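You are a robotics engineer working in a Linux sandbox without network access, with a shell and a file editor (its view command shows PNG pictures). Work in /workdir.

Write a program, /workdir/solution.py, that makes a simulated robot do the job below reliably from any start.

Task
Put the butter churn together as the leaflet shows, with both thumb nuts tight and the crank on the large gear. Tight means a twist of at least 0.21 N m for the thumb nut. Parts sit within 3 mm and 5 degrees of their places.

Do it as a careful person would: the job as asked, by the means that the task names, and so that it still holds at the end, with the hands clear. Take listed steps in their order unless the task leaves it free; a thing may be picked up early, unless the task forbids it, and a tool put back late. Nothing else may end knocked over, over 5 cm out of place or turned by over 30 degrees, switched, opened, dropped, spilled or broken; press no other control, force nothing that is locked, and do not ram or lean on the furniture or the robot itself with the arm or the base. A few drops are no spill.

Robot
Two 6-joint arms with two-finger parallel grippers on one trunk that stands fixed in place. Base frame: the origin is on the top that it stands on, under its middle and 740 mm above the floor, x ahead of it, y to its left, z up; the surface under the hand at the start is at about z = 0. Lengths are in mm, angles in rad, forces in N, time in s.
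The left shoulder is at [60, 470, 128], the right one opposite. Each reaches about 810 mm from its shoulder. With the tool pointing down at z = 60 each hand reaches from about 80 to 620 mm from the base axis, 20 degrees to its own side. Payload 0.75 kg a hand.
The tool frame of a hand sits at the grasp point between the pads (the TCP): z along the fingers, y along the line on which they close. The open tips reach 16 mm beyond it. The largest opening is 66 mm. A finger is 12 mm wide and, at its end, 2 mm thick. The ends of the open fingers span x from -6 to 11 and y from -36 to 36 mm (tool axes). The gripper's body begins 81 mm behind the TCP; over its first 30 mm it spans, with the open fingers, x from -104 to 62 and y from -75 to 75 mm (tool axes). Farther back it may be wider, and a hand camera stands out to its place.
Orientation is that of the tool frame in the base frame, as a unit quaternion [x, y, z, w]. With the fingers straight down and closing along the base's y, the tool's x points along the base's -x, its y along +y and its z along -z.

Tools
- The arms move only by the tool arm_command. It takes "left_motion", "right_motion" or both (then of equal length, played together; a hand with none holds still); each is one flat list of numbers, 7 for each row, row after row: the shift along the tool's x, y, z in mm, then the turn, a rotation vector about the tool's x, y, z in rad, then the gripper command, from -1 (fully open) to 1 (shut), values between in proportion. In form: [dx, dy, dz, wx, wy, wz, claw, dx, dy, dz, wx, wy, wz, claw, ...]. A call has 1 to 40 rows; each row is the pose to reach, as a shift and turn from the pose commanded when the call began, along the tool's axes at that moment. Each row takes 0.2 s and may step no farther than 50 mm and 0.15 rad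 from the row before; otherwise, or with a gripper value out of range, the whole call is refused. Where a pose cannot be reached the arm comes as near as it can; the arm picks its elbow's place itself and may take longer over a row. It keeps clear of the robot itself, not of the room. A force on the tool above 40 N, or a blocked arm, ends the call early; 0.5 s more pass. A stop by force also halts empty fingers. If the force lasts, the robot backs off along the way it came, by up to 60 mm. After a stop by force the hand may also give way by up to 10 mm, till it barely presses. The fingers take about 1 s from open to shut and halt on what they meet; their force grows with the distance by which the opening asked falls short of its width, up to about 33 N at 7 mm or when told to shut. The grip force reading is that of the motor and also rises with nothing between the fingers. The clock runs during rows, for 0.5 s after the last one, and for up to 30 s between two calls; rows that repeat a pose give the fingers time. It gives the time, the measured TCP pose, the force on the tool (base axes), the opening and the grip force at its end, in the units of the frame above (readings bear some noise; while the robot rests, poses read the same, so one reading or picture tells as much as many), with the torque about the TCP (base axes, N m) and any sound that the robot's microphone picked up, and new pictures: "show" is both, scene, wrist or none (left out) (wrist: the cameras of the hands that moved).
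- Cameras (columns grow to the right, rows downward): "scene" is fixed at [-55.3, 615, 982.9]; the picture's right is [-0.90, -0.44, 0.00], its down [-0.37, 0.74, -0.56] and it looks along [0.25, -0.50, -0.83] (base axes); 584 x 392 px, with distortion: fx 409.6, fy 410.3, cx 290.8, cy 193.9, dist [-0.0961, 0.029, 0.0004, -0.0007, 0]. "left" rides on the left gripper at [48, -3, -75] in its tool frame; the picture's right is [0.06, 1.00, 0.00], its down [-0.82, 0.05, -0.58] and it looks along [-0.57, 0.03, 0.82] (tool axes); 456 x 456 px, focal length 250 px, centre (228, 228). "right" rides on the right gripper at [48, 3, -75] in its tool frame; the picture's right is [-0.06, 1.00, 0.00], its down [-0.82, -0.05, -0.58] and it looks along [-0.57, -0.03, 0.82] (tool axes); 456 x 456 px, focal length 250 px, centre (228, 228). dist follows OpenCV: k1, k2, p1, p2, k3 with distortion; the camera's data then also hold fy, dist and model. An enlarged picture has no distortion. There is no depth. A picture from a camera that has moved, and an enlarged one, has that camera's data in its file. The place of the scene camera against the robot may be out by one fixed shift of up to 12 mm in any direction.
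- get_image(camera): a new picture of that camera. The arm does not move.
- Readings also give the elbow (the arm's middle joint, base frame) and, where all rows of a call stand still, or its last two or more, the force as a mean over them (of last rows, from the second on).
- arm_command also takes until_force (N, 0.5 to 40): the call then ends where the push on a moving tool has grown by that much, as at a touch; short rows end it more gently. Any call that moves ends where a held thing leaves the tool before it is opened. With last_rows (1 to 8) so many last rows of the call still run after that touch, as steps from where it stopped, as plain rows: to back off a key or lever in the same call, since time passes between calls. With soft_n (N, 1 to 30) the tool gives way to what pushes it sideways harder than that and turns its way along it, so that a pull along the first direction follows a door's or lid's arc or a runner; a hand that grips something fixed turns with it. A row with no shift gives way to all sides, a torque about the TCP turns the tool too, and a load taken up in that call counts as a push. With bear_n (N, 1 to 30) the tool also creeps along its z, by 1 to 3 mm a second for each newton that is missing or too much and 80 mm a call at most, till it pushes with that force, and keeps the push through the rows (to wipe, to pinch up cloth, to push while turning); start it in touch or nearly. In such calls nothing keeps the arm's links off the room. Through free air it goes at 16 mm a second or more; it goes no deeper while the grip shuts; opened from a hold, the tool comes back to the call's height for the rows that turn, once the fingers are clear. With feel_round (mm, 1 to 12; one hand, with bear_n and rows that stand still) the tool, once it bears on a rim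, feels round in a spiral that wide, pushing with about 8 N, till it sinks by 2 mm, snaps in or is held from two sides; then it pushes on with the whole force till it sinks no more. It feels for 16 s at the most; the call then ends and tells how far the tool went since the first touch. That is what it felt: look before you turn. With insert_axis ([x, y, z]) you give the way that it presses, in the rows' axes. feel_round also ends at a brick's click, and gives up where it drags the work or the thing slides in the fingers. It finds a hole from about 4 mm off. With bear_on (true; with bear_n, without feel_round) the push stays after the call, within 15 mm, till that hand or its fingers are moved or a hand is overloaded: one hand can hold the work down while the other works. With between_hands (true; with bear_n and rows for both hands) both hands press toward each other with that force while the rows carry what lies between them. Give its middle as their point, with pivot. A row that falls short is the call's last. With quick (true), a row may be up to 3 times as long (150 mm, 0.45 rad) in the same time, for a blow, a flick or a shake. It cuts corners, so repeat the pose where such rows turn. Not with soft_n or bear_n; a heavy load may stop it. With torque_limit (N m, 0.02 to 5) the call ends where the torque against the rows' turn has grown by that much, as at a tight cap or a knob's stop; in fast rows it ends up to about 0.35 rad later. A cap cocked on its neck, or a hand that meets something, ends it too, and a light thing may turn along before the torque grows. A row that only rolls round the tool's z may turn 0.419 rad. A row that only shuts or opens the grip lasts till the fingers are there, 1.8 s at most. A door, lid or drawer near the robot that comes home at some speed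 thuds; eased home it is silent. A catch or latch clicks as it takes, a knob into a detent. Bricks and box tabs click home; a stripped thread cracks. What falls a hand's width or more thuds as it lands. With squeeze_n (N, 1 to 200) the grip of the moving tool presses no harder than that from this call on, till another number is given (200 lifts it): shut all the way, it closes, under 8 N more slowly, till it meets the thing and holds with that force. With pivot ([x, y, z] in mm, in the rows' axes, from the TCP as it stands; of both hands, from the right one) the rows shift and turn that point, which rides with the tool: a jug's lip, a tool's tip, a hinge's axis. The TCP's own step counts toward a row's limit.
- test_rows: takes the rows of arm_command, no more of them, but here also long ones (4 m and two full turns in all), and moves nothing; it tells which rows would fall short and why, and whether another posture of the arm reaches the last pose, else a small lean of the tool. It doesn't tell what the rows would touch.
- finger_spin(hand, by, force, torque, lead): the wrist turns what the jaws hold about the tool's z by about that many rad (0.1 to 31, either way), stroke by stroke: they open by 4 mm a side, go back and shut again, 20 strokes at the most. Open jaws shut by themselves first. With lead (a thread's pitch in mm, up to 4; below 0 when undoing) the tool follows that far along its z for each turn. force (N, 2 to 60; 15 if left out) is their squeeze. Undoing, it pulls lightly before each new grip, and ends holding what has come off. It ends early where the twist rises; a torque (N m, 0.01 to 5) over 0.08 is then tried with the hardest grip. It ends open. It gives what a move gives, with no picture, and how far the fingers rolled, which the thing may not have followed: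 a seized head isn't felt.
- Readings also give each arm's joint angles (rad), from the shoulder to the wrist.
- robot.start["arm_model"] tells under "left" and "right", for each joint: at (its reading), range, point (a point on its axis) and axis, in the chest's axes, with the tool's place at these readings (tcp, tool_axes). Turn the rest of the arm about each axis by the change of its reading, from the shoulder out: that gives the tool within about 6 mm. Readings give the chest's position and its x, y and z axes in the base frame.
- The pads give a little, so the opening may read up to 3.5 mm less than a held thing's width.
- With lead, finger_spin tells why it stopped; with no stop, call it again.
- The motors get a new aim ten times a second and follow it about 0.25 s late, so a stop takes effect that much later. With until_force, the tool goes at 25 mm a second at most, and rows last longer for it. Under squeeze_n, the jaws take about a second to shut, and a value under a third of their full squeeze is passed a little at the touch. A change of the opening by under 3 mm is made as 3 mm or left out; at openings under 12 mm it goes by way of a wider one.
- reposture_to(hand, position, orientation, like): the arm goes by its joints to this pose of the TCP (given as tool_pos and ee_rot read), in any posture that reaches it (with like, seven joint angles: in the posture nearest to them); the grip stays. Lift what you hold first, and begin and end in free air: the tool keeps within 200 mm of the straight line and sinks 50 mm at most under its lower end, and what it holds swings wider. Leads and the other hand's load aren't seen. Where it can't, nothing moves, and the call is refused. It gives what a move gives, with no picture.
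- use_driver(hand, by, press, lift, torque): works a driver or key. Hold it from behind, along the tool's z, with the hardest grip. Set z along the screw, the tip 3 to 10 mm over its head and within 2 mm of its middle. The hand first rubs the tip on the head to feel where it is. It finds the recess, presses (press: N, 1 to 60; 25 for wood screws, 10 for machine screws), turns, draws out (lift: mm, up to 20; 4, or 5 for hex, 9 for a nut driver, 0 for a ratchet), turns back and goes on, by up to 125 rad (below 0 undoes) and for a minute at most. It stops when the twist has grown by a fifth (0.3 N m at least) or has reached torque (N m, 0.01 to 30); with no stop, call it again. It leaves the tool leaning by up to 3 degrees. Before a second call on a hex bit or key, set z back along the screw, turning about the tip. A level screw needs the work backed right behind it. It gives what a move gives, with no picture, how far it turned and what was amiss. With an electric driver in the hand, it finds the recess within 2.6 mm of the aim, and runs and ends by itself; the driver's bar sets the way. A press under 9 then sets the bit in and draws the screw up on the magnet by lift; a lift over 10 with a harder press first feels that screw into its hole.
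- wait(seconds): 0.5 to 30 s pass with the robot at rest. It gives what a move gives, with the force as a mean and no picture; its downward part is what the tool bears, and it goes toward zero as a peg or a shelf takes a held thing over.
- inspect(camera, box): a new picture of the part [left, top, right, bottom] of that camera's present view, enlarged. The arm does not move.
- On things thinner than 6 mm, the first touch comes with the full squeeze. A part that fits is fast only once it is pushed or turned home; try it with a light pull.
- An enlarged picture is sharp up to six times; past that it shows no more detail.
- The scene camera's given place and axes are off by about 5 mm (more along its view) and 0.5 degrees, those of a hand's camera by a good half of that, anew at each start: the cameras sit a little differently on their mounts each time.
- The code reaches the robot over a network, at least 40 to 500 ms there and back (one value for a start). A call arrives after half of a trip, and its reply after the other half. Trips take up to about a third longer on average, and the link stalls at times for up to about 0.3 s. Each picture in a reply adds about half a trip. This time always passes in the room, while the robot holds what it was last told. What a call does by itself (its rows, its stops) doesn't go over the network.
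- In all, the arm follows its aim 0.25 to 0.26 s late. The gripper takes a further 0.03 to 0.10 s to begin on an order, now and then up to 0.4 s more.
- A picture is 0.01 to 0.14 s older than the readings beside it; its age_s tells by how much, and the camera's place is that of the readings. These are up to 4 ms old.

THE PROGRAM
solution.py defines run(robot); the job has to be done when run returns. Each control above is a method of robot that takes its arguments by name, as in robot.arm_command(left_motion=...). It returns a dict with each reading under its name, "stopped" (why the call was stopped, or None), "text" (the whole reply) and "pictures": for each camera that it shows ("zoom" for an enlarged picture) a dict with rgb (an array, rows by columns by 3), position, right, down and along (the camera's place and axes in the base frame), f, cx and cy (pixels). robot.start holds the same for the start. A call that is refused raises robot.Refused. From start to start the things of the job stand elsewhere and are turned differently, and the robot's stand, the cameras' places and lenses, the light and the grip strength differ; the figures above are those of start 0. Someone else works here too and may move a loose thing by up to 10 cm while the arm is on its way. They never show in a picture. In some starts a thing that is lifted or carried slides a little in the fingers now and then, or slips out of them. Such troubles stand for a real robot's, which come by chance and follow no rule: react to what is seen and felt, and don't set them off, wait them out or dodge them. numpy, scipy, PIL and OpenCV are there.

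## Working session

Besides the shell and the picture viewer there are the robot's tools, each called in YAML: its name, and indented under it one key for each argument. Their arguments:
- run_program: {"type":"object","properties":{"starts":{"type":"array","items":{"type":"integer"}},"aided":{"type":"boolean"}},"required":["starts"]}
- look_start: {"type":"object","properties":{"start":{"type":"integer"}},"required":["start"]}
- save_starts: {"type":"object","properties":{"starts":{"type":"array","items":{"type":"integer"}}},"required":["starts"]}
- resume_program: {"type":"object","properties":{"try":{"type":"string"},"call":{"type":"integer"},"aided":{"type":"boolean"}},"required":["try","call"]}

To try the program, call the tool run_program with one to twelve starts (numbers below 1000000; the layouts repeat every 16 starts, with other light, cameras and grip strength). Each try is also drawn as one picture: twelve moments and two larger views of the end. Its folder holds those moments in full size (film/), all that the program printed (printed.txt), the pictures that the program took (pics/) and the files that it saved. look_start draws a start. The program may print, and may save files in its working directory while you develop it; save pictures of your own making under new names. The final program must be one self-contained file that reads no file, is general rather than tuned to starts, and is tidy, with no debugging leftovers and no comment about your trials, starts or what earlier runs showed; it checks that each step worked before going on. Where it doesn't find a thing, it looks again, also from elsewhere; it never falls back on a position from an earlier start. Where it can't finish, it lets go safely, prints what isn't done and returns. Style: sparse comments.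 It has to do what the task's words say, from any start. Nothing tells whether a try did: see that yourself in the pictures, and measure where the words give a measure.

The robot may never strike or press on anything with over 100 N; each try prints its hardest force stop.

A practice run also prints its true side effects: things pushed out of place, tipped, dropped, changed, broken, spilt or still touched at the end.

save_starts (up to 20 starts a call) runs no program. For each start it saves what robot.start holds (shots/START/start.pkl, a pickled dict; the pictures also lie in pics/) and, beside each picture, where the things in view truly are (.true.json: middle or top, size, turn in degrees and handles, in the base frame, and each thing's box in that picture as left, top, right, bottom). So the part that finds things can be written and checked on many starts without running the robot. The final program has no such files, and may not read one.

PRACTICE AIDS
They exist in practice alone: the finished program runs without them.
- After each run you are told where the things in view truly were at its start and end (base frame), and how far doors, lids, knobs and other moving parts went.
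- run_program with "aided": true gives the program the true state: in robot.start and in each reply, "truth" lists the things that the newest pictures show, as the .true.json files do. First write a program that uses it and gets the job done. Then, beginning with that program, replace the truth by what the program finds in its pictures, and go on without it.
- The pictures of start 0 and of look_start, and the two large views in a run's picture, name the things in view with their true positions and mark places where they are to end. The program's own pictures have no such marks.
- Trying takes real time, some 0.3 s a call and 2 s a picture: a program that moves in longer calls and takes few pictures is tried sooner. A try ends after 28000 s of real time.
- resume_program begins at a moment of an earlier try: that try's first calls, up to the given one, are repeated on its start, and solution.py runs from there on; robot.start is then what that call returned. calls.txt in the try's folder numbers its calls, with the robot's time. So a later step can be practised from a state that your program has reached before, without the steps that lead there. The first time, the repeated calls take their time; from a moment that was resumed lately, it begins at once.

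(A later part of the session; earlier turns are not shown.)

```bash
cd /workdir && cat src/a_geometry.py src/b_belief.py
```

```text
"""Assemble the butter churn: jar, dasher, lid, thumb nuts, small gear, large gear, crank.

Lengths are in mm and angles in rad. Poses are 4x4 matrices; twists are (shift, turn).
"""
from copy import copy
from functools import partial
from itertools import islice, product, takewhile

import cv2
import numpy as np
from scipy.spatial import ConvexHull
from scipy.spatial.transform import Rotation

PI = np.pi
DEG = PI / 180
norm = np.linalg.norm
RNG = np.random.default_rng(0)


class Trouble(Exception):
    """A step did not work out, but may be tried again."""


class Halt(Exception):
    """The job cannot be finished."""


# ---------------------------------------------------------------- geometry

def turn(vector):
    return cv2.Rodrigues(np.array(vector, float))[0]


def turn_of(R):
    return Rotation.from_matrix(R).as_rotvec()


def rot_y(a):
    c, s = np.cos(a), np.sin(a)
    return np.array([[c, 0, s], [0, 1, 0], [-s, 0, c]])


def rot_z(a):
    c, s = np.cos(a), np.sin(a)
    return np.array([[c, -s, 0], [s, c, 0], [0, 0, 1]])


def pose(p=(0, 0, 0), R=None):
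    T = np.eye(4)
    T[:3, 3] = p
    if R is not None:
        T[:3, :3] = R
    return T


def flat(x, y, z, yaw=0.0):
    return pose((x, y, z), rot_z(yaw))


def inv(T):
    return pose(-T[:3, :3].T @ T[:3, 3], T[:3, :3].T)


def apply(T, points):
    return np.asarray(points, float) @ T[:3, :3].T + T[:3, 3]


def raised(T, dz):
    return pose((0, 0, dz)) @ T


def step(twist):
    return pose(twist[:3], turn(twist[3:]))


def step_of(T):
    return np.r_[T[:3, 3], turn_of(T[:3, :3])]


def adjoint(T):
    R = T[:3, :3]
    return np.block([[R, np.cross(T[:3, 3], R.T).T], [np.zeros((3, 3)), R]])


def yaw_of(T):
    return np.arctan2(T[1, 0] - T[0, 1], T[0, 0] + T[1, 1])


def tilt_of(T):
    return np.arccos(np.clip(T[2, 2], -1, 1))


def wrap(a, period=2 * PI):
    return (a + period / 2) % period - period / 2


def pointing(yaw, lean=0.0):
    """Fingers down with the camera looking toward yaw; lean swings the tips that way."""
    return rot_z(yaw) @ rot_y(PI - lean)


def spread(shift, height, tilt, yaw):
    """Standard deviations of a pose, the angles given in degrees."""
    return np.array([shift, shift, height, tilt * DEG, tilt * DEG, yaw * DEG])


# ---------------------------------------------------------------- shapes

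def line(a, b):
    """Rows of (point, tangent), about one for each mm."""
    a, b = np.array(a, float), np.array(b, float)
    n = max(1, round(norm(b - a)))
    t = (np.arange(n)[:, None] + 0.5) / n
    return np.hstack([a + t * (b - a), np.tile((b - a) / norm(b - a), (n, 1))])


def arc(x, y, z, r, start=0.0, end=2 * PI):
    n = round(r * (end - start))
    a = start + (end - start) * (np.arange(n) + 0.5) / n
    return np.c_[x + r * np.cos(a), y + r * np.sin(a), z + 0 * a, -np.sin(a), np.cos(a), 0 * a]


def outline(corners, z):
    return np.vstack([line((*corners[i - 1], z), (*corners[i], z)) for i in range(len(corners))])


def uprights(corners, low, high):
    return np.vstack([line((*c, low), (*c, high)) for c in corners])


def rect(hx, hy, x=0.0):
    return [(x - hx, -hy), (x + hx, -hy), (x + hx, hy), (x - hx, hy)]


def polygon(r, n=16, x=0.0, y=0.0):
    return [(x + r * np.cos(a), y + r * np.sin(a)) for a in np.arange(n) * 2 * PI / n]


def prism(corners, low, high):
    return np.array([(*c, z) for c in corners for z in (low, high)], float)


def rod(r, low, high, x=0.0, y=0.0):
    return prism(polygon(r, 16, x, y), low, high)


def planes(vertices):
    return np.unique(ConvexHull(vertices).equations.round(5), axis=0)


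def blocked(points, eye, solids, margin):
    """Which points are hidden from eye by convex solids, each grown by margin."""
    hidden = np.zeros(len(points), bool)
    for solid in solids:
        near = points @ solid[:, :3].T + solid[:, 3] - margin
        rate = solid[:, :3] @ eye + solid[:, 3] - margin - near
        t = -near / np.where(abs(rate) < 1e-9, 1e-9, rate)
        hidden |= np.where(rate < 0, t, 0).max(1).clip(0) < np.where(rate >= 0, t, 1).min(1).clip(None, 1)
    return hidden


class Shape:
    """Sharp edges, upright round rods (r, low, high, x, y), convex solids and spots by colour.

    under holds the edges that show only from low down, lies the (tilt, spin) at which it rests when it has
    tipped over, and flips the poses in which it looks much the same upside down.
    """

    def __init__(self, edges, rods=(), solids=(), spots=None, period=2 * PI, contrast=6.0, bulk=None,
                 lookalikes=1, error=0.15, under=(), lies=(), flips=()):
        self.edges, self.rods, self.under = np.vstack(edges), rods, list(under)
        self.period, self.contrast, self.error = period, contrast, error
        self.pitch, self.flips = period / lookalikes, list(flips)
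        self.twins = [flat(0, 0, 0, k * self.pitch) for k in range(lookalikes)]
        self.spots = {colour: np.array(points, float) for colour, points in (spots or {}).items()}
        self.solids = [planes(s) for s in solids]
        self.bulk = bulk or list(solids)
        walls = [uprights(polygon(r, max(6, int(r / 2)), x, y), low, high)[::11, :3] for r, low, high, x, y in rods]
        self.points = np.vstack([self.edges[::4, :3], *self.bulk, *walls])
        self.height = self.points[:, 2].max()
        self.radius = norm(self.points[:, :2], axis=1).max()
        self.girth = abs(self.points[:, 1]).max()
        self.lies = [np.eye(4)] + [self.resting(rot_y(tilt * DEG) @ rot_z(spin * DEG)) for tilt, spin in lies]

    def resting(self, R):
        """The pose with rotation R in which the shape rests on the origin."""
        return pose(-np.r_[R[:2, 2] * self.height / 2, (self.points @ R[2]).min()], R)

    def contours(self, eye):
        found = [self.edges] + (self.under if eye[2] < 0.5 * np.hypot(eye[0], eye[1]) else [])
        for r, low, high, x, y in self.rods:
            away = np.hypot(eye[0] - x, eye[1] - y)
            if away > 1.2 * r:
                angles = np.arctan2(eye[1] - y, eye[0] - x) + np.arccos(r / away) * np.array([1, -1])
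                found.append(uprights([(x + r * np.cos(a), y + r * np.sin(a)) for a in angles], low, high))
        return np.vstack(found)


POST_X, SHOULDER_Z, STUD_Z = 85.1, 135.5, 164.0
BASE_Z, RECESS_Z, JAR_FLOOR, JAR_TOP = 23.0, 16.0, 6.0, 120.0
SPIGOT, LID_TOP, PIN_Y, PIN_TOP = 5.0, 17.0, 40.5, 35.0
TRAY_FLOOR, TRAY_HALF = 4.0, 124.8
DASHER_TOP, HUB_TOP, CRANK_HOLE = 145.0, 22.0, -25.5
SMALL_TEETH, LARGE_TEETH = 10, 22


def disc_spots(r, z, n=8):
    return [(*c, z) for c in polygon(r, n)]


def teeth(count, root, tip, top):
    """Edges, edges underneath and solids of a gear's teeth; one tooth lies along y."""
    flank = np.array([(root, -1.45), (tip - 2.6, -1.35), (tip, -0.4), (tip, 0.4), (tip - 2.6, 1.35), (root, 1.45)])
    edges, under, solids = [], [], []
    for a in PI / 2 + np.arange(count) * 2 * PI / count:
        c = flank @ rot_z(a)[:2, :2].T
        edges += [line((*c[i], top), (*c[i + 1], top)) for i in (0, 1, 3, 4)]
        under += [line((*c[i], 0), (*c[i + 1], 0)) for i in (0, 1, 3, 4)]
        edges.append(uprights(c[2:4], 1, top - 1))
        solids.append(prism(c, 0, top))
    return edges, under, solids


def stand_shape():
    base, sides = rect(110, 68), (-POST_X, POST_X)
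    return Shape(
        [outline(base, BASE_Z), outline(base, 0)[::2], uprights(base, 0, BASE_Z), arc(0, 0, BASE_Z, 53.4)]
        + [arc(x, 0, SHOULDER_Z, 7.5) for x in sides],
        [r for x in sides for r in ((7.5, BASE_Z + 12, SHOULDER_Z, x, 0), (4, SHOULDER_Z + 2, STUD_Z - 2, x, 0))],
        [prism(base, 0, BASE_Z)] + [s for x in sides for s in (rod(7.5, 0, SHOULDER_Z, x), rod(4, 0, STUD_Z, x))],
        {"brown": [(x, y, BASE_Z) for x in (-100, -65, 65, 100) for y in (-58, -30, 30, 58)]}, PI)


def tray_shape():
    h, c = TRAY_HALF, TRAY_HALF - 18
    edges = [line(*(np.array([(-c, h, 9.5), (c, h, 9.5)]) @ rot_z(k * PI / 2))) for k in range(4)]
    spots = [(x, y, TRAY_FLOOR) for x in np.linspace(-110, 110, 6) for y in np.linspace(-110, 110, 6)]
    rim = [outline(rect(r, r), 11)[::3, :3] for r in (h - 1, h - 4)]
    return Shape(edges, spots={"tray": spots}, period=PI / 2, bulk=rim, error=4.0)


def jar_shape():
    return Shape([arc(0, 0, JAR_TOP, 52), arc(0, 0, JAR_TOP, 48), arc(0, 0, 0.3, 51)],
                 [(52, 5, JAR_TOP - 2, 0, 0)], spots={"any": disc_spots(40, JAR_TOP)}, period=0, contrast=2.5,
                 bulk=[rod(52.5, 0, JAR_TOP)], error=0.4)


def dasher_shape():
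    end, blades = rect(3.75, 3.75), (rect(43.5, 2.4), rect(2.4, 43.5))
    edges, under = [outline(end, DASHER_TOP), uprights(end, 126, DASHER_TOP - 1), arc(0, 0, 124.5, 5.9)], []
    for k in range(4):
        for y in (-2.4, 2.4):
            ends = np.array([(9, y, 58.6), (37, y, 58.6), (43.3, y, 8), (43.3, y, 52)]) @ rot_z(k * PI / 2)
            edges += [line(*ends[:2]), line(*ends[2:])[::2]]
            under += [line(*ends[:2] * (1, 1, 0)), line(*ends[2:])[1::2]]
    return Shape(edges, [(5.9, 64, 123, 0, 0)],
                 [prism(end, 0, DASHER_TOP), rod(5.9, 0, 124.5)] + [prism(b, 0, 58.6) for b in blades],
                 {"wood": disc_spots(18, 58.6, 4) + disc_spots(32, 58.6, 4) + disc_spots(5.95, 80, 6)}, PI / 2,
                 under=under, lies=[(107, 45)])


def lid_shape():
    ears, joint = rect(102, 18), np.arcsin(18 / 56)
    edges = [arc(0, 0, LID_TOP, 6.4), arc(0, PIN_Y, PIN_TOP - 0.3, 3.7), uprights(ears, SPIGOT, LID_TOP)]
    for s in (-1, 1):
        edges.append(arc(s * POST_X, 0, LID_TOP, 5))
        for z, every in ((LID_TOP, 1), (SPIGOT, 2)):
            rim = [arc(0, 0, z, 56, s * PI / 2 - PI / 2 + joint, s * PI / 2 + PI / 2 - joint),
                   line((s * 102, -18, z), (s * 102, 18, z))]
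            rim += [line((s * 54, y, z), (s * 102, y, z)) for y in (-18, 18)]
            edges += [e[::every] for e in rim]
    return Shape(edges, [(4, LID_TOP + 1, PIN_TOP - 2, 0, PIN_Y)],
                 [rod(56, SPIGOT, LID_TOP), prism(ears, SPIGOT, LID_TOP), rod(4, SPIGOT, PIN_TOP, 0, PIN_Y),
                  rod(46, 0, SPIGOT)],
                 {"wood": disc_spots(25, LID_TOP) + disc_spots(49, LID_TOP, 10)
                  + [(x, y, LID_TOP) for x in (-96, -70, 70, 96) for y in (-12, 12)]}, lookalikes=2)


def nut_shape():
    rim = polygon(14, 12)
    under = [outline(rim, 4)[1::2], arc(0, 0, 0, 8)[::2]] + 2 * [arc(0, 0, 0, 4.25)]
    return Shape([outline(rim, 15), outline(rim, 4)[::2]] + 2 * [arc(0, 0, 15, 4.25)], [(13.8, 4.5, 14, 0, 0)],
                 [prism(rim, 4, 15), rod(8, 0, 4)], {"yellow": disc_spots(7, 15) + disc_spots(11.5, 15)}, PI / 6,
                 under=under, lies=[(90, 7.5), (180, 0)], flips=[pose((0, 0, 19), rot_y(PI))])


def small_gear_shape():
    edges, under, solids = teeth(SMALL_TEETH, 9.6, 15, 9.2)
    hole = outline(rect(4.45, 4.45), 19)
    return Shape(edges + [hole, hole, arc(0, 0, 18.5, 8.7)], [(8.8, 11, 18, 0, 0)],
                 solids + [rod(8.7, 0, 18.5), rod(9.4, 0, 9.2)], {"yellow": disc_spots(7.3, 19) + disc_spots(10, 9.3)}, PI,
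                 bulk=[rod(15, 0, 9.2), rod(8.8, 0, 19)], lookalikes=SMALL_TEETH // 2,
                 under=under + 2 * [outline(rect(4.45, 4.45), 0)], lies=[(90, 0), (122, 0), (180, 0)])


def large_gear_shape():
    edges, under, solids = teeth(LARGE_TEETH, 25, 30, 9.2)
    end = rect(5.15, 5.15)
    square = [outline(end, 35.6), uprights(end, HUB_TOP + 1, 35)]
    return Shape(edges + 2 * square + [outline(end, HUB_TOP), arc(0, 0, HUB_TOP - 0.3, 9.4), arc(0, 0, 9.3, 9.5)],
                 [(9.5, 11, HUB_TOP - 1, 0, 0)],
                 solids + [rod(24.5, 0, 9.2), rod(9.4, 0, HUB_TOP - 0.3), prism(end, 0, 35.6)],
                 {"red": disc_spots(15, 9.3) + disc_spots(24, 9.3, 12)}, PI,
                 bulk=[rod(30, 0, 9.2), rod(9.5, 0, HUB_TOP), prism(end, 0, 36)], lookalikes=LARGE_TEETH // 2,
                 under=under + 2 * [arc(0, 0, 0, 4.5)], lies=[(90, 0), (132, 0)])


def crank_shape():
    bar, hole = rect(36.5, 11), rect(6.25, 6.25, CRANK_HOLE)
    return Shape([outline(bar, 11), outline(bar, 0)[::2], uprights(bar, 0, 11),
                  outline(hole, 11), arc(25.6, 0, 42.3, 8.4)[::2]],
                 [(9, 13, 40, 25.6, 0)], [prism(bar, 0, 11), rod(8.3, 0, 42.3, 25.6), rod(9, 0, 40, 25.6)],
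                 {"wood": [(x, y, 44) for x, y in polygon(4.5, 6, 25.6)],
                  "dark": [(x, y, 11) for x in (-34, -15, -5, 5) for y in (-7, 7)]},
                 under=[outline(bar, 0)[1::2], outline(hole, 0)], lies=[(92, 90), (92, -90), (92, 0), (149, 180)])


SHAPES = {"stand": stand_shape(), "tray": tray_shape(), "jar": jar_shape(), "dasher": dasher_shape(),
          "lid": lid_shape(), "nut": nut_shape(), "small gear": small_gear_shape(),
          "large gear": large_gear_shape(), "crank": crank_shape()}

# One finger, with y measured outward from its pad.
FINGER = np.array([(x, y, 16) for x in (-2.4, 7.4) for y in (0, 1.6)]
                  + [(x, y, -62) for x in (-29, 24) for y in (7, 36)], float)
KNUCKLE = prism([(-30, 3.3), (36, 3.3), (36, 60), (-30, 60)], -81, -54)
FINGER_EDGES = [((6.2, -0.1, 16), (-1.3, -0.1, 16)), ((-2.45, 0.2, 13), (-16.23, 4.05, -25)),
                ((9.2, 2.7, 13), (12.73, 10.9, -5))]
PALM = [prism(rect(83, 75, -21), -190, -81), prism(rect(24, 26, 50), -105, -68)]


def both_fingers(points, opening):
    return [(np.array(points, float) + (0, opening / 2, 0)) * (1, s, 1) for s in (1, -1)]


def finger_shape(opening):
    edges = [line(*ends) for edge in FINGER_EDGES for ends in both_fingers(edge, opening)]
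    return Shape(edges)


def hand_solids(opening, stroke=0.0):
    """The fingers, with the space they sweep in closing by stroke, then the knuckles and the palm."""
    swept = np.vstack([FINGER, FINGER - (0, stroke / 2, 0)])
    return both_fingers(swept, opening) + both_fingers(KNUCKLE * (1, 0.72, 1), opening) + PALM


# ---------------------------------------------------------------- what is known, and how well

class Belief:
    """One Kalman filter over the arms' errors, the camera mounts and the things' poses."""

    def __init__(self):
        self.cov = np.zeros((0, 0))
        self.members = []

    def add(self, member, size):
        n = len(self.cov)
        self.cov = np.pad(self.cov, (0, size))
        self.members.append(member)
        return slice(n, n + size)

    def reset(self, slot, sigma):
        self.cov[slot, :] = self.cov[:, slot] = 0
        self.cov[slot, slot] = np.diag(np.square(sigma))

    def relative(self, eye, frame):
        """The pose of frame seen from eye, and how that changes with the state."""
        T = frame.world()
        return inv(eye.world()) @ T, adjoint(inv(T)) @ (frame.jacobian() - eye.jacobian())

    def update(self, eye, frame, seen, information):
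        total = np.zeros(len(self.cov))
        for _ in range(5):
            T, J = self.relative(eye, frame)
            gain = self.cov @ J.T @ np.linalg.solve(np.eye(6) + information @ J @ self.cov @ J.T, information)
            change = gain @ (step_of(inv(T) @ seen) + J @ total) - total
            total += change
            for member in self.members:
                member.shift(change[member.slot])
            if abs(change).max() < 0.01:
                break
        cov = self.cov - gain @ J @ self.cov
        self.cov = (cov + cov.T) / 2


class Frame:
    """A pose that rides on a parent frame, or stands in the base frame."""

    def __init__(self, belief, parent=None, local=np.eye(4), sigma=np.zeros(6)):
        self.belief, self.slot = belief, belief.add(self, 6)
        self.put(parent, local, sigma)

    def put(self, parent, local, sigma):
        self.parent, self.local = parent, local.copy()
        self.belief.reset(self.slot, sigma)

    def loosen(self, sigma, about=np.eye(4)):
        """Add doubt, given in the axes of a pose within this frame."""
        root = adjoint(about) * sigma
        self.belief.cov[self.slot, self.slot] += root @ root.T

    def shift(self, change):
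        self.local = self.local @ step(change)

    def world(self):
        return self.parent.world() @ self.local if self.parent else self.local

    def jacobian(self):
        J = self.parent.jacobian() if self.parent else np.zeros((6, len(self.belief.cov)))
        J[:, self.slot] += adjoint(self.world())
        return J


class Thing(Frame):
    def __init__(self, belief, kind):
        super().__init__(belief)
        self.kind, self.shape = kind, SHAPES[kind]
        self.known = self.fitted = self.strayed = False

    def points(self):
        return apply(self.world(), self.shape.points)

    def forget(self):
        self.put(None, self.world(), np.zeros(6))
        self.known = self.fitted = False
        self.strayed = self.kind != "stand"

    def twins(self):
        """The changes of pose that hardly show."""
        return self.shape.twins + (self.shape.flips if self.strayed else [])

    def spin(self, T):
        """Change the pose by T, keeping the doubt as it is; gives T."""
        cov = self.belief.cov
        self.local = self.local @ T
        cov[self.slot, :] = adjoint(inv(T)) @ cov[self.slot, :]
        cov[:, self.slot] = cov[:, self.slot] @ adjoint(inv(T)).T
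        return T


class Linkage:
    """An arm's kinematics. Joints are mirrored on the left, so that both arms read alike."""

    def __init__(self, start, side):
        model = start["arm_model"][side]
        self.signs = np.array([-1, 1, 1, -1, 1, -1]) if side == "left" else np.ones(6)
        shoulder, elbow, wrist = (np.array(model["point"][i], float) for i in (1, 3, 5))
        self.shoulder = shoulder + np.round(start["chest position"])
        self.upper, self.fore = norm(elbow - shoulder), norm(wrist - elbow)
        self.hand = norm(model["tcp"] - wrist)
        upper, fore = elbow - shoulder, wrist - elbow
        self.crook = model["at"][3] - np.arctan2(np.cross(upper, fore) @ model["axis"][3], upper @ fore)
        self.limits = np.sort(self.joints(np.array(model["range"]).T).T, axis=1)

    def joints(self, readings):
        return np.asarray(readings, float)[..., [0, 1, 3, 4, 5, 6]] * self.signs

    def chain(self, q):
        """The tool's pose, and a point on each joint's axis with its direction."""
        waist = rot_z(q[0])
        fore = waist @ rot_y(q[1] + q[2])
        roll = fore @ rot_z(q[3])
        R = roll @ rot_y(q[4]) @ rot_z(q[5])
        elbow = self.shoulder + self.upper * (waist @ rot_y(q[1] + self.crook))[:, 2]
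        wrist = elbow + self.fore * fore[:, 2]
        points = np.array([self.shoulder, self.shoulder, elbow, wrist, wrist, wrist])
        axes = np.array([waist[:, 2], waist[:, 1], waist[:, 1], fore[:, 2], roll[:, 1], R[:, 2]])
        return pose(wrist + self.hand * R[:, 2], R), points, axes

    def forward(self, q):
        return self.chain(q)[0]

    def levers(self, q):
        """How hard the hand's weight pulls on each joint: its lever, in units of 400 mm."""
        _, points, axes = self.chain(q)
        return (np.cross(points[5] + 100 * axes[5] - points, (0, 0, -1 / 400)) * axes).sum(1)

    def stretch(self, T):
        """How much farther the wrist could go from the shoulder."""
        return self.upper + self.fore - norm(T[:3, 3] - self.hand * T[:3, 2] - self.shoulder)

    def inverse(self, T):
        w = T[:3, 3] - self.hand * T[:3, 2] - self.shoulder
        bend = np.arccos(np.clip((w @ w - self.upper ** 2 - self.fore ** 2) / (2 * self.upper * self.fore), -1, 1))
        pitch = (np.arctan2(np.hypot(w[0], w[1]), w[2])
                 - np.arctan2(self.fore * np.sin(bend), self.upper + self.fore * np.cos(bend)))
        waist = np.arctan2(w[1], w[0])
        M = (rot_z(waist) @ rot_y(pitch + bend)).T @ T[:3, :3]
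        return np.array([waist, pitch - self.crook, bend + self.crook, np.arctan2(M[1, 2], M[0, 2]),
                         np.arccos(np.clip(M[2, 2], -1, 1)), np.arctan2(M[2, 1], -M[2, 0])])

    def blend(self, T, readings):
        """The joints from a pose and from joint readings, both of which come rounded."""
        q = self.inverse(T)
        _, points, axes = self.chain(q)
        J = np.vstack([np.cross(axes, T[:3, 3] - points).T / 65, axes.T])
        return q + np.linalg.solve(J.T @ J + np.eye(6), (self.joints(readings) - q).clip(-0.01, 0.01))


class Tool:
    """The true tool frame: the readings, corrected by joint offsets, sag, a shift and passing slack."""

    SLACK = np.r_[[0.45] * 3, [0.1 * DEG] * 3]
    JITTER = np.r_[[0.08] * 3, [0.04 * DEG] * 3]

    def __init__(self, belief, linkage):
        self.belief, self.linkage, self.slot = belief, linkage, belief.add(self, 18)
        self.errors = np.zeros(18)
        self.q = None
        belief.reset(self.slot, np.r_[np.array([1.5, 1.5, 2, 2.5, 2.5, 2.5, 0.3, 0.3, 0.3]) * DEG, 4, 4, 4, self.SLACK])

    def follow(self, q):
        if self.q is not None:
            slack, cov = slice(self.slot.stop - 6, self.slot.stop), self.belief.cov
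            keep = np.exp(-norm(q - self.q) / 0.6)
            self.errors[12:] *= keep
            cov[slack, :] *= keep
            cov[:, slack] *= keep
            cov[slack, slack] += np.diag(self.SLACK ** 2 * (1 - keep ** 2) + self.JITTER ** 2)
        self.q = q

    def shift(self, change):
        self.errors += change

    def offsets(self, q):
        """The matrix that takes the first nine errors to joint offsets at q."""
        return np.c_[np.eye(6), np.diag(self.linkage.levers(q))[:, [1, 2, 4]]]

    def bent(self, q):
        return q + self.offsets(q) @ self.errors[:9]

    def forward(self, q):
        """Where the tool truly stands when the joints read q."""
        return pose(self.errors[9:12]) @ self.linkage.forward(self.bent(q)) @ step(self.errors[12:])

    def inverse(self, T):
        q = bent = self.linkage.inverse(pose(-self.errors[9:12]) @ T @ inv(step(self.errors[12:])))
        for _ in range(2):
            q = bent - self.offsets(q) @ self.errors[:9]
        return q

    def world(self):
        return self.forward(self.q)

    def jacobian(self):
        _, points, axes = self.linkage.chain(self.bent(self.q))
        twists = np.vstack([np.cross(points + self.errors[9:12], axes).T, axes.T])
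        J = np.zeros((6, len(self.belief.cov)))
        J[:, self.slot] = np.c_[twists @ self.offsets(self.q), np.eye(6)[:, :3], adjoint(self.world())]
        return J
```

```bash
cd /workdir && cat src/c_vision.py src/d_arm.py src/e_room.py
```

```text
# ---------------------------------------------------------------- pictures

class View:
    """One picture from a hand's camera."""

    def __init__(self, picture):
        self.rgb = np.asarray(picture["rgb"])
        self.f, self.centre = picture["f"], np.array([picture["cx"], picture["cy"]]) - 0.5
        self.size = np.array(self.rgb.shape[1::-1])
        self.smooth = cv2.GaussianBlur(self.rgb.astype(np.float32), (0, 0), 0.8)
        self.slopes = {}

    def pixels(self, points):
        return self.centre + self.f * points[..., :2] / points[..., 2:3].clip(1)

    def rays(self, uv):
        return np.c_[(uv - self.centre) / self.f, np.ones(len(uv))]

    def at(self, image, uv):
        index = np.rint(uv.clip(0, self.size - 1)).astype(int)
        return image[index[..., 1], index[..., 0]]

    def inside(self, uv, border=3):
        return ((uv > border) & (uv < self.size - 1 - border)).all(-1)

    def project(self, T, edges):
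        """Pixels, edge normals and pixels per mm along the edge."""
        points = apply(T, edges[:, :3])
        uv = self.pixels(points)
        along = (self.pixels(points + 0.1 * edges[:, 3:] @ T[:3, :3].T) - uv) * 10
        length = norm(along, axis=1) + 1e-9
        return uv, np.c_[-along[:, 1], along[:, 0]] / length[:, None], length * (points[:, 2] > 20)

    def project_all(self, R, p, edges):
        """Pixels and edge normals for many poses at once."""
        points = edges[:, :3] @ R.transpose(0, 2, 1) + p[:, None]
        uv = self.pixels(points)
        along = self.pixels(points + edges[:, 3:] @ R.transpose(0, 2, 1)) - uv
        return uv, along[..., ::-1] * (-1, 1) / (norm(along, axis=2, keepdims=True) + 1e-9)

    def support(self, uv, normals, blur, contrast):
        """From 0 to 1: how well the picture shows an edge across each normal."""
        if blur not in self.slopes:
            soft = cv2.GaussianBlur(self.rgb.astype(np.float32), (0, 0), blur)
            gx, gy = (cv2.Sobel(soft, -1, *d) * blur / 8 for d in ((1, 0), (0, 1)))
            self.slopes[blur] = np.dstack([(gx * gx).sum(2), 2 * (gx * gy).sum(2), (gy * gy).sum(2)])
        xx, xy, yy = np.moveaxis(self.at(self.slopes[blur], uv), -1, 0)
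        c, s = normals[..., 0], normals[..., 1]
        across = (xx * c * c + xy * c * s + yy * s * s).clip(0)
        sharp = (np.sqrt(across) - 1.5 * np.sqrt((xx + yy - across).clip(0))).clip(0)
        return sharp / (sharp + contrast) * self.inside(uv, 1)

    def nearest_edges(self, uv, normals, reach, contrast):
        """The offset along each normal to the likeliest edge, and its weight."""
        k = np.arange(-reach - 1, reach + 1.1, 0.5)
        profile = 0
        for aside in (-1, 0, 1):
            grid = (uv + aside * normals[:, ::-1] * (1, -1))[:, None] + k[:, None] * normals[:, None]
            grid = grid.astype(np.float32)
            profile = profile + cv2.remap(self.smooth, grid[..., 0], grid[..., 1], cv2.INTER_CUBIC,
                                          borderMode=cv2.BORDER_REPLICATE) / 3
        slope = norm(profile[:, 2:] - profile[:, :-2], axis=2)
        before, here, after, k = slope[:, :-2], slope[:, 1:-1], slope[:, 2:], k[2:-2]
        merit = ((here > before) & (here >= after) & (here > 0.55 * contrast)) * np.sqrt(here)
        merit = merit * np.exp(-0.5 * (k / (0.6 * reach)) ** 2)
        at = np.arange(len(uv)), merit.argmax(1)
        a, b, c = before[at], here[at], after[at]
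        offset = k[at[1]] + 0.25 * (a - c) / np.minimum(a - 2 * b + c, -1e-6)
        return offset.clip(-reach, reach), (merit[at] > 0) * np.minimum(b / (1.6 * contrast), 1)

    def white(self):
        """The colour of the table."""
        pixels = self.smooth[::4, ::4].reshape(-1, 3)
        bright = pixels.max(1)
        pale = (np.ptp(pixels, axis=1) < 0.2 * bright) & (bright > np.percentile(bright, 45))
        return np.median(pixels[pale], axis=0) if pale.sum() > 50 else np.full(3, 150.0)

    def colours(self, white):
        hue, saturation, value = cv2.split(cv2.cvtColor(self.smooth / np.float32(white), cv2.COLOR_RGB2HSV))
        hue = wrap(hue, 360)
        return {
            "red": (abs(hue) < 12) & (saturation > 0.4) & (value > 0.25),
            "brown": (hue > 4) & (hue < 33) & (saturation > 0.17) & (saturation < 0.7) & (value > 0.2) & (value < 1.05),
            "wood": (hue > 22) & (hue < 44) & (saturation > 0.3) & (saturation < 0.8) & (value > 0.4),
            "yellow": (hue > 32) & (hue < 68) & (saturation > np.where(hue > 44, 0.3, 0.6)) & (value > 0.25),
            "tray": ((abs(hue) > 150) & (saturation > 0.2)) | ((saturation < 0.16) & (value > 0.35) & (value < 0.85)),
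            "dark": (saturation < 0.3) & (value < 0.6),
            "any": value > 0.3,
        }


class Match:
    """A shape fitted to the edges in one picture. Poses are in the camera's frame."""

    def __init__(self, view, shape, T, cov, screens):
        self.view, self.shape, self.screens = view, shape, screens
        self.T = self.guess = T
        self.cov = cov + np.diag(spread(0.05, 0.05, 0.02, 0.02) ** 2)
        self.information = np.zeros((6, 6))
        self.quality = self.crown = 0.0
        self.choose_edges()

    def unhidden(self, points):
        free = ~blocked(points, inv(self.T)[:3, 3], self.shape.solids, -0.15)
        for T, solids, margin in self.screens:
            if free.any():
                free[free] = ~blocked(apply(inv(T) @ self.T, points[free]), inv(T)[:3, 3], solids, margin)
        return free

    def choose_edges(self):
        edges = self.shape.contours(inv(self.T)[:3, 3])
        uv, _, length = self.view.project(self.T, edges)
        length = length * self.view.inside(uv)
        spacing = max(2.5, length.sum() / 700)
        edges = edges[np.arange(len(edges)) * 0.618034 % 1 < length / spacing]
        self.edges = edges[self.unhidden(edges[:, :3])]

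    def shown(self):
        """The share of the shape's near side that the picture shows."""
        eye = inv(self.T)[:3, 3]
        points = self.shape.contours(eye)[::5, :3]
        points = points[~blocked(points, eye, self.shape.solids, -0.15)]
        return (self.view.inside(self.view.pixels(apply(self.T, points))) & self.unhidden(points)).mean()

    def rates(self, normals):
        """How far each edge moves along its normal, in pixels, with a twist of the shape."""
        p = apply(self.T, self.edges[:, :3])
        g = np.c_[normals, -(normals * p[:, :2]).sum(1) / p[:, 2]] * self.view.f / p[:, 2:] @ self.T[:3, :3]
        return np.c_[g, np.cross(self.edges[:, :3], g)]

    def doubt(self):
        J = self.rates(self.view.project(self.T, self.edges)[1])
        return np.sqrt(np.percentile(((J @ self.cov) * J).sum(1), 85))

    def search(self, tries=1200):
        """Try random poses within the doubt, from coarse to fine."""
        doubt, root = self.doubt(), np.linalg.cholesky(self.cov)
        edges = self.edges[::max(1, len(self.edges) // 110)]
        best, scale = np.zeros(6), 1.3
        while scale * doubt > 0.7:
            blur = 2 ** np.clip(round(np.log2(scale * doubt / 5)), 0, 3)
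            draws = best + scale * RNG.standard_normal((tries, 6)) * (np.arange(tries) > 0)[:, None]
            twists = draws @ root.T
            R = self.guess[:3, :3] @ Rotation.from_rotvec(twists[:, 3:]).as_matrix()
            uv, normals = self.view.project_all(R, apply(self.guess, twists[:, :3]), edges)
            score = self.view.support(uv, normals, 1.1 * blur, self.shape.contrast).mean(1)
            k = (score - 0.002 * (draws ** 2).sum(1)).argmax()
            best, scale, tries = draws[k], scale * 0.42, max(tries // 2, 150)
            self.T = self.guess @ step(twists[k])

    def refine(self):
        grain = max(1.0, 0.3 * self.view.f / norm(self.T[:3, 3]))
        for i, reach in enumerate(np.array([4, 3, 2.5, 2, 2]) * grain):
            if i in (0, 2):
                self.choose_edges()
            if len(self.edges) < 12:
                return
            uv, normals, _ = self.view.project(self.T, self.edges)
            offset, strength = self.view.nearest_edges(uv, normals, reach, self.shape.contrast)
            J, moved = self.rates(normals), np.zeros(6)
            for _ in range(3):
                weight = strength / (1 + ((offset - J @ moved) / (0.35 * reach)) ** 2) ** 2 / (0.8 * grain) ** 2
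                H = J.T @ (weight[:, None] * J)
                so_far = step_of(inv(self.guess) @ self.T)
                pull = J.T @ (weight * offset)
                moved = np.linalg.solve(np.eye(6) + self.cov @ H, self.cov @ pull - so_far)
            self.T = self.T @ step(moved)
        hit = (strength > 0) & (abs(offset - J @ moved) < 0.9 * grain)
        self.quality = hit.mean()
        upper = (self.edges[:, 2] > self.shape.height / 2) == (inv(self.T)[2, 3] > 0)
        self.crown = self.view.support(uv, normals, 1.1, self.shape.contrast) @ upper / (upper.sum() + 1)
        self.seen = self.T @ step(np.linalg.solve(H + np.diag(spread(2, 2, 4, 4) ** -2), pull - H @ moved))
        self.weigh(H / (weight.sum() + 1e-9))

    def weigh(self, H):
        """Edges err together: they count as a dozen readings, and tell the distance poorly."""
        points = apply(self.T, self.edges[:, :3])
        middle = points.mean(0)
        size = norm(middle) / self.view.f
        error = self.shape.error + 0.2 * size
        H = H * 12 * self.quality ** 2 * (size / error) ** 2
        sight = np.r_[middle @ self.T[:3, :3], 0, 0, 0] * 0.6 * error / norm(points.std(0))
        self.information = np.linalg.solve(np.eye(6) + H @ np.outer(sight, sight), H)

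    def merit(self):
        moved = step_of(inv(self.guess) @ self.T)
        return self.quality - 0.003 * moved @ np.linalg.solve(self.cov, moved)

    def run(self, tries=1200):
        """The best of a fit from the guess and of up to three from a search."""
        fits = [self]
        for k in range(4 if len(self.edges) >= 12 else 0):
            fits.append(copy(self))
            if k:
                fits[-1].search(tries)
            fits[-1].refine()
            if k and not 0.4 < max(fit.quality for fit in fits) < 0.85:
                break
        return max(fits, key=Match.merit)


# ---------------------------------------------------------------- moving an arm

def camera_mount(side):
    s = 1 if side == "left" else -1
    right, along = np.array([0.06 * s, 0.9982, 0]), np.array([-0.5738, 0.0346 * s, 0.8183])
    axes = Rotation.from_matrix(np.c_[right, np.cross(along, right), along]).as_matrix()
    return pose((47.5, -3 * s, -75.7), axes)


class Arm:
    """Moves are given in joint readings; the commands allow for each joint's sag and play."""

    PLAY, LOADED_PLAY = np.array([(2.7, 3.2, 4.5, 2.2, 3.2, 2.2), (0, 8.3, 0, 0, 0, 0)]) / 1000
    DROOP = np.array([0, 18, 8, 35, 18, 0]) / 1000
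    WIDEST = 66.0

    def __init__(self, robot, belief, side):
        self.robot, self.side = robot, side
        self.linkage = Linkage(robot.start, side)
        self.tool = Tool(belief, self.linkage)
        self.camera = Frame(belief, self.tool, camera_mount(side), spread(3, 3, 0.4, 0.4))
        self.read(robot.start)
        self.command, self.sag, self.friction = self.tool.q, np.zeros(6), np.ones(6)
        self.opening, self.held, self.adrift = self.WIDEST, None, True

    def read(self, reply):
        T = pose(reply[self.side + "_tool_pos"], Rotation.from_quat(reply[self.side + "_ee_rot"]).as_matrix())
        self.tool.follow(self.linkage.blend(T, reply[self.side + "_joint angles"]))
        self.width = reply[self.side + "_grip_width"]
        self.reply = reply

    def strain(self, q):
        """Small in an easy posture, infinite near a joint's end or a singular posture."""
        bend = q[2] - self.linkage.crook
        spare = min((q - self.linkage.limits[:, 0]).min(), (self.linkage.limits[:, 1] - q).min(),
                    bend - 0.15, q[4] - 0.3, 1.6 - abs(q[3]), 1.9 - abs(q[0]))
        return np.inf if spare < 0.07 else 0.25 / spare + 0.1 * q[5] ** 2

    def play(self, rows, goal, **options):
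        """Play rows that end at the commanded joints goal; tells whether they ran to their end."""
        motion = np.c_[rows, np.full(len(rows), 1 - 2 * self.opening / self.WIDEST)].ravel().tolist()
        self.read(self.robot.arm_command(**{self.side + "_motion": motion}, **options))
        ran = not self.reply["stopped"] and "out of reach" not in self.reply["text"]
        self.command = goal if ran else self.tool.q + self.sag
        self.adrift |= not ran
        return ran

    def send(self, commands, **options):
        for first in range(0, len(commands), 40):
            batch, back = commands[first:first + 40], inv(self.linkage.forward(self.command))
            if not self.play([step_of(back @ self.linkage.forward(q)) for q in batch], batch[-1], **options):
                raise Trouble("the %s arm was stopped: %s" % (self.side, self.reply["stopped"] or "out of reach"))

    def roll(self, angle, rate, **options):
        """Turn the last joint alone to angle, by rate a row; tells whether it got there."""
        marks = np.linspace(self.command[5], angle, 2 + int(abs(angle - self.command[5]) / rate))[1:]
        return all(self.play([(0, 0, 0, 0, 0, a - self.command[5]) for a in batch], np.r_[self.command[:5], batch[-1]], **options)
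                   for batch in np.array_split(marks, 1 + len(marks) // 40))

    def twist(self):
        """The torque that resists a roll, in N m."""
        return -self.tool.world()[:3, 2] @ self.reply[self.side + "_torque"]

    def follow(self, path, pace=28.0, learn=True):
        """Go along a path of joint readings, easing in and out. pace is in mm a row."""
        path = np.array([self.tool.q, *path])
        poses = [self.linkage.forward(q) for q in path]
        lengths = [max(norm(t[:3]), 300 * norm(t[3:]), 1e-6)
                   for t in (step_of(inv(a) @ b) for a, b in zip(poses, poses[1:]))]
        along = np.r_[0, np.cumsum(lengths)]
        count = int(along[-1] / pace) + (1 if along[-1] < 4 else 3)
        speed = np.minimum(np.minimum(np.arange(count) + 1, count - np.arange(count)), 3)
        marks = along[-1] * np.cumsum(speed) / speed.sum()
        path = np.array([np.interp(marks, along, joint) for joint in path.T]).T
        stands, levers, commands = self.tool.q, self.linkage.levers(self.tool.q), []
        play = self.friction * (self.PLAY + self.LOADED_PLAY * abs(self.linkage.levers(path[-1])))
        side = before = ((self.command - stands - self.sag) / play).clip(-0.5, 0.5)
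        for q in path:
            moving = abs(q - stands) > 0.0007
            side = np.where(moving, np.sign(q - stands), side)
            stands = np.where(moving, q, stands)
            sag = self.sag - self.DROOP * (self.linkage.levers(q) - levers)
            commands.append(q + sag + side * play)
        self.send(self.gentle(commands + commands[-1:]))
        self.sag, miss = sag, path[-1] - self.tool.q
        if learn and along[-1] > 40:
            self.sag += 0.7 * miss
            self.friction += 0.3 * (1 - self.friction)
        elif learn:
            self.sag += 0.3 * miss
            self.friction = (self.friction * (1 + 0.25 * miss * side * (side * before < 0) / play)).clip(0.4, 1.5)

    def gentle(self, commands):
        """Put in rows wherever one step would be too long."""
        rows = []
        for a, b in zip([self.command] + commands, commands):
            t = step_of(inv(self.linkage.forward(a)) @ self.linkage.forward(b))
            rows += list(np.linspace(a, b, 2 + int(max(norm(t[:3]) / 42, norm(t[3:]) / 0.125)))[1:])
        return rows

    def line_to(self, T):
        here = self.tool.world()
        shift, swing = T[:3, 3] - here[:3, 3], turn_of(T[:3, :3] @ here[:3, :3].T)
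        shares = np.linspace(0, 1, 2 + int(norm(shift) / 10 + norm(swing) / 0.1))[1:]
        return [self.tool.inverse(pose(here[:3, 3] + s * shift, turn(s * swing) @ here[:3, :3])) for s in shares]

    def straight(self, T, pace=12.0, learn=True):
        self.follow(self.line_to(T), pace, learn)

    def rise(self, height, pace=12.0):
        """Go straight up by height, or as far as the arm reaches."""
        path = list(takewhile(lambda q: self.strain(q) < np.inf, self.line_to(raised(self.tool.world(), height))))
        if path:
            self.follow(path, pace)

    def travel(self, stops, pace):
        for q in stops:
            count = int(abs(q - self.tool.q).max() / 0.05)
            if count or q is stops[-1]:
                self.follow(np.linspace(self.tool.q, q, count + 2)[1:], pace)

    def settle(self, T, within=1.0, tries=5):
        for _ in range(tries):
            error = step_of(inv(self.tool.world()) @ T)
            if norm(error[:3]) < within and norm(error[3:]) < within / 80:
                break
            self.straight(T)

    def zero(self):
        """Have the commanded pose set outright, since rows only tell how it changes."""
        T = self.linkage.forward(self.command)
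        self.read(self.robot.reposture_to(hand=self.side, position=T[:3, 3].tolist(), like=list(self.reply[self.side + "_joint angles"]),
                                          orientation=Rotation.from_matrix(T[:3, :3]).as_quat().tolist()))
        self.adrift = False

    def relax(self):
        """Command the pose where the arm stands, so that it pushes on nothing."""
        self.send(self.gentle([self.tool.q + self.sag]))

    def grip(self, opening, **options):
        self.opening = opening
        self.send([self.command] * 3, **options)


# ---------------------------------------------------------------- keeping clear

def padded(solids):
    """The planes of convex solids as one array."""
    faces = [planes(s) for s in solids]
    return np.array([np.resize(f, (max(map(len, faces)), 4)) for f in faces])


class Room:
    """The gap between one arm, with what it carries, and everything else."""

    LINK_RADIUS, BODY_MARGIN, FAR = 48.0, 7.0, 40.0
    SPANS = np.array([500, 500, 350, 200, 200, 130])

    def __init__(self, arm, things, opening, load=None, grasp=None, stroke=0.0):
        self.arm, self.load = arm, load
        others = [t.points() for t in things if t.known and t is not load]
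        self.points = np.vstack(others + [np.zeros((0, 3))])
        x, y, _ = arm.linkage.shoulder
        columns = [(x, side * y, z, r) for side in (1, -1) for z, r in ((25, 105), (70, 70), (120, 70), (170, 70))]
        columns += [(0, 0, z, 60) for z in range(20, 500, 40)]
        self.fixed = np.vstack([arc(*c)[::12, :3] for c in columns])
        self.floor = max([t.shape.height + 15 for t in things if not t.known], default=0)
        # The leaflet leans back just beyond the work.
        self.back = max(self.points[:, 0].max(initial=0), 450)
        solids = hand_solids(opening, stroke) + ([apply(grasp, s) for s in load.shape.bulk] if load else [])
        self.corners, self.faces = np.vstack(solids), padded(solids)
        self.faces[2:6, :, 3] -= self.BODY_MARGIN
        self.skirt = np.hstack([np.full(len(s), self.BODY_MARGIN * (2 <= k < 6)) for k, s in enumerate(solids)])

    def gap(self, q):
        T = self.arm.tool.forward(q)
        corners = apply(T, self.corners)
        gaps = [self.FAR, (corners[:, 2] - self.skirt).min() - self.floor, (self.back + 0.45 * corners[:, 2] - corners[:, 0]).min()]
        points = np.vstack([self.points, self.fixed])
        points = points[((points > corners.min(0) - self.FAR) & (points < corners.max(0) + self.FAR)).all(1)]
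        if len(points):
            gaps.append((self.faces[..., :3] @ apply(inv(T), points).T + self.faces[..., 3:]).max(1).min())
        joints = self.arm.linkage.chain(self.arm.tool.bent(q))[1]
        tall = self.points[self.points[:, 2] > 60]
        for a, b in ((joints[1], joints[2]), (joints[2], joints[3])):
            if len(tall):
                share = ((tall - a) @ (b - a) / norm(b - a) ** 2).clip(0, 1)
                gaps.append(norm(tall - a - share[:, None] * (b - a), axis=1).min() - self.LINK_RADIUS)
        return min(gaps)

    def cost(self, T, least=1.0):
        """How awkward a pose is; infinite where it cannot be had."""
        q = self.arm.tool.inverse(T)
        strain = self.arm.strain(q)
        if strain == np.inf:
            return strain
        gap = self.gap(q)
        return np.inf if gap < least else strain + 3 / (gap - least + 1)

    def passable(self, start, goal, margin):
        """A test for the postures on a way: they are to keep the margin, which tapers off toward both ends."""
        ends = [(self.arm.tool.forward(q), min(0.8 * self.gap(q), self.gap(q)) - 0.5) for q in (start, goal)]

        def test(q):
            T = self.arm.tool.forward(q)
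            room = [gap + 0.3 * np.hypot(*(T - end)[:2, 3]) + 4 * norm(T[:3, :3] - end[:3, :3]) for end, gap in ends]
            return self.gap(q) >= min(margin, *room)
        return test

    def between(self, *stops):
        """Postures about 10 mm apart along a way."""
        for a, b in zip(stops, stops[1:]):
            yield from np.linspace(a, b, 2 + int(norm((b - a) * self.SPANS) / 10))[1:]

    def lifted(self, q, height):
        """The posture above q, drawn in toward the shoulder as far as that height asks."""
        T = self.arm.tool.forward(q)
        T[2, 3] = max(T[2, 3], height)
        inward = np.r_[(self.arm.linkage.shoulder - T[:3, 3])[:2], 0]
        for share in np.arange(0, 0.6, 0.02):
            above = self.arm.tool.inverse(pose(share * inward) @ T)
            if self.arm.strain(above) < np.inf:
                return above
        return q

    def detours(self, start, goal):
        """Lists of stops, the lowest first; a load goes round things rather than over them."""
        begin, end = (self.arm.tool.forward(q) for q in (start, goal))
        low = min(begin[2, 3], end[2, 3])
        asides = polygon(120, 24) + polygon(180, 24) if self.load and end[2, 3] - low < 80 else []
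        asides.sort(key=lambda aside: norm((end - begin)[:2, 3] + aside) + norm(aside))
        middles = [self.arm.tool.inverse(pose((*aside, 0)) @ end) for aside in asides[:32]]
        for rise in (0, 25, 50, 80, 110, 150, 190, 230, 280, 340):
            yield [self.lifted(start, low + rise), self.lifted(goal, low + rise)]
            for middle in middles if 0 < rise <= 50 else []:
                if self.arm.strain(middle) < np.inf:
                    yield [self.lifted(q, low + rise) for q in (start, middle, goal)]

    def explore(self, start, goal, passable):
        """Stops found by growing two trees of random steps till they meet, or None."""
        trees, ceiling = [[[start]], [[goal]]], 60 + max(280, *(self.arm.linkage.forward(q)[2, 3] for q in (start, goal)))

        def free(q):
            T, easy = self.arm.linkage.forward(q), self.arm.strain(q) < np.inf or abs(q - start).max() < 0.15
            return easy and T[2, 2] < -0.4 and T[2, 3] < ceiling and passable(q)
        for k in range(2500):
            aim, ways = start + RNG.uniform(-0.1, 1.1, 6) * (goal - start) + RNG.normal(0, 0.4, 6), {}
            for side, length in ((k % 2, 10), (1 - k % 2, None)):
                tips = np.array([way[-1] for way in trees[side]])
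                ways[side] = trees[side][norm((tips - aim) * self.SPANS, axis=1).argmin()]
                steps = list(takewhile(free, islice(self.between(ways[side][-1], aim), length)))
                if not steps:
                    break
                aim, ways[side] = steps[-1], ways[side] + steps[-1:]
                trees[side].append(ways[side])
            if len(ways) == 2 and np.allclose(ways[0][-1], ways[1][-1]):
                return self.shorten(ways[0] + ways[1][-2::-1], free)
        return None

    def shorten(self, stops, free):
        """The stops after the first, without those that can be passed by."""
        for k in range(len(stops) - 1, 0, -1):
            if k == 1 or all(map(free, self.between(stops[0], stops[k]))):
                return [stops[k]] + self.shorten(stops[k:], free)
        return []

    def route(self, goal):
        start = self.arm.tool.q
        tests = [self.passable(start, goal, margin) for margin in (22, 12, 8)]
        for test, stops in product(tests[:2], self.detours(start, goal)):
            if all(map(test, self.between(start, *stops, goal))):
                return [*stops, goal]
        for test in tests:
            stops = self.explore(start, goal, test)
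            if stops:
                return stops
        raise Trouble("the %s arm has no clear way" % self.arm.side)
```

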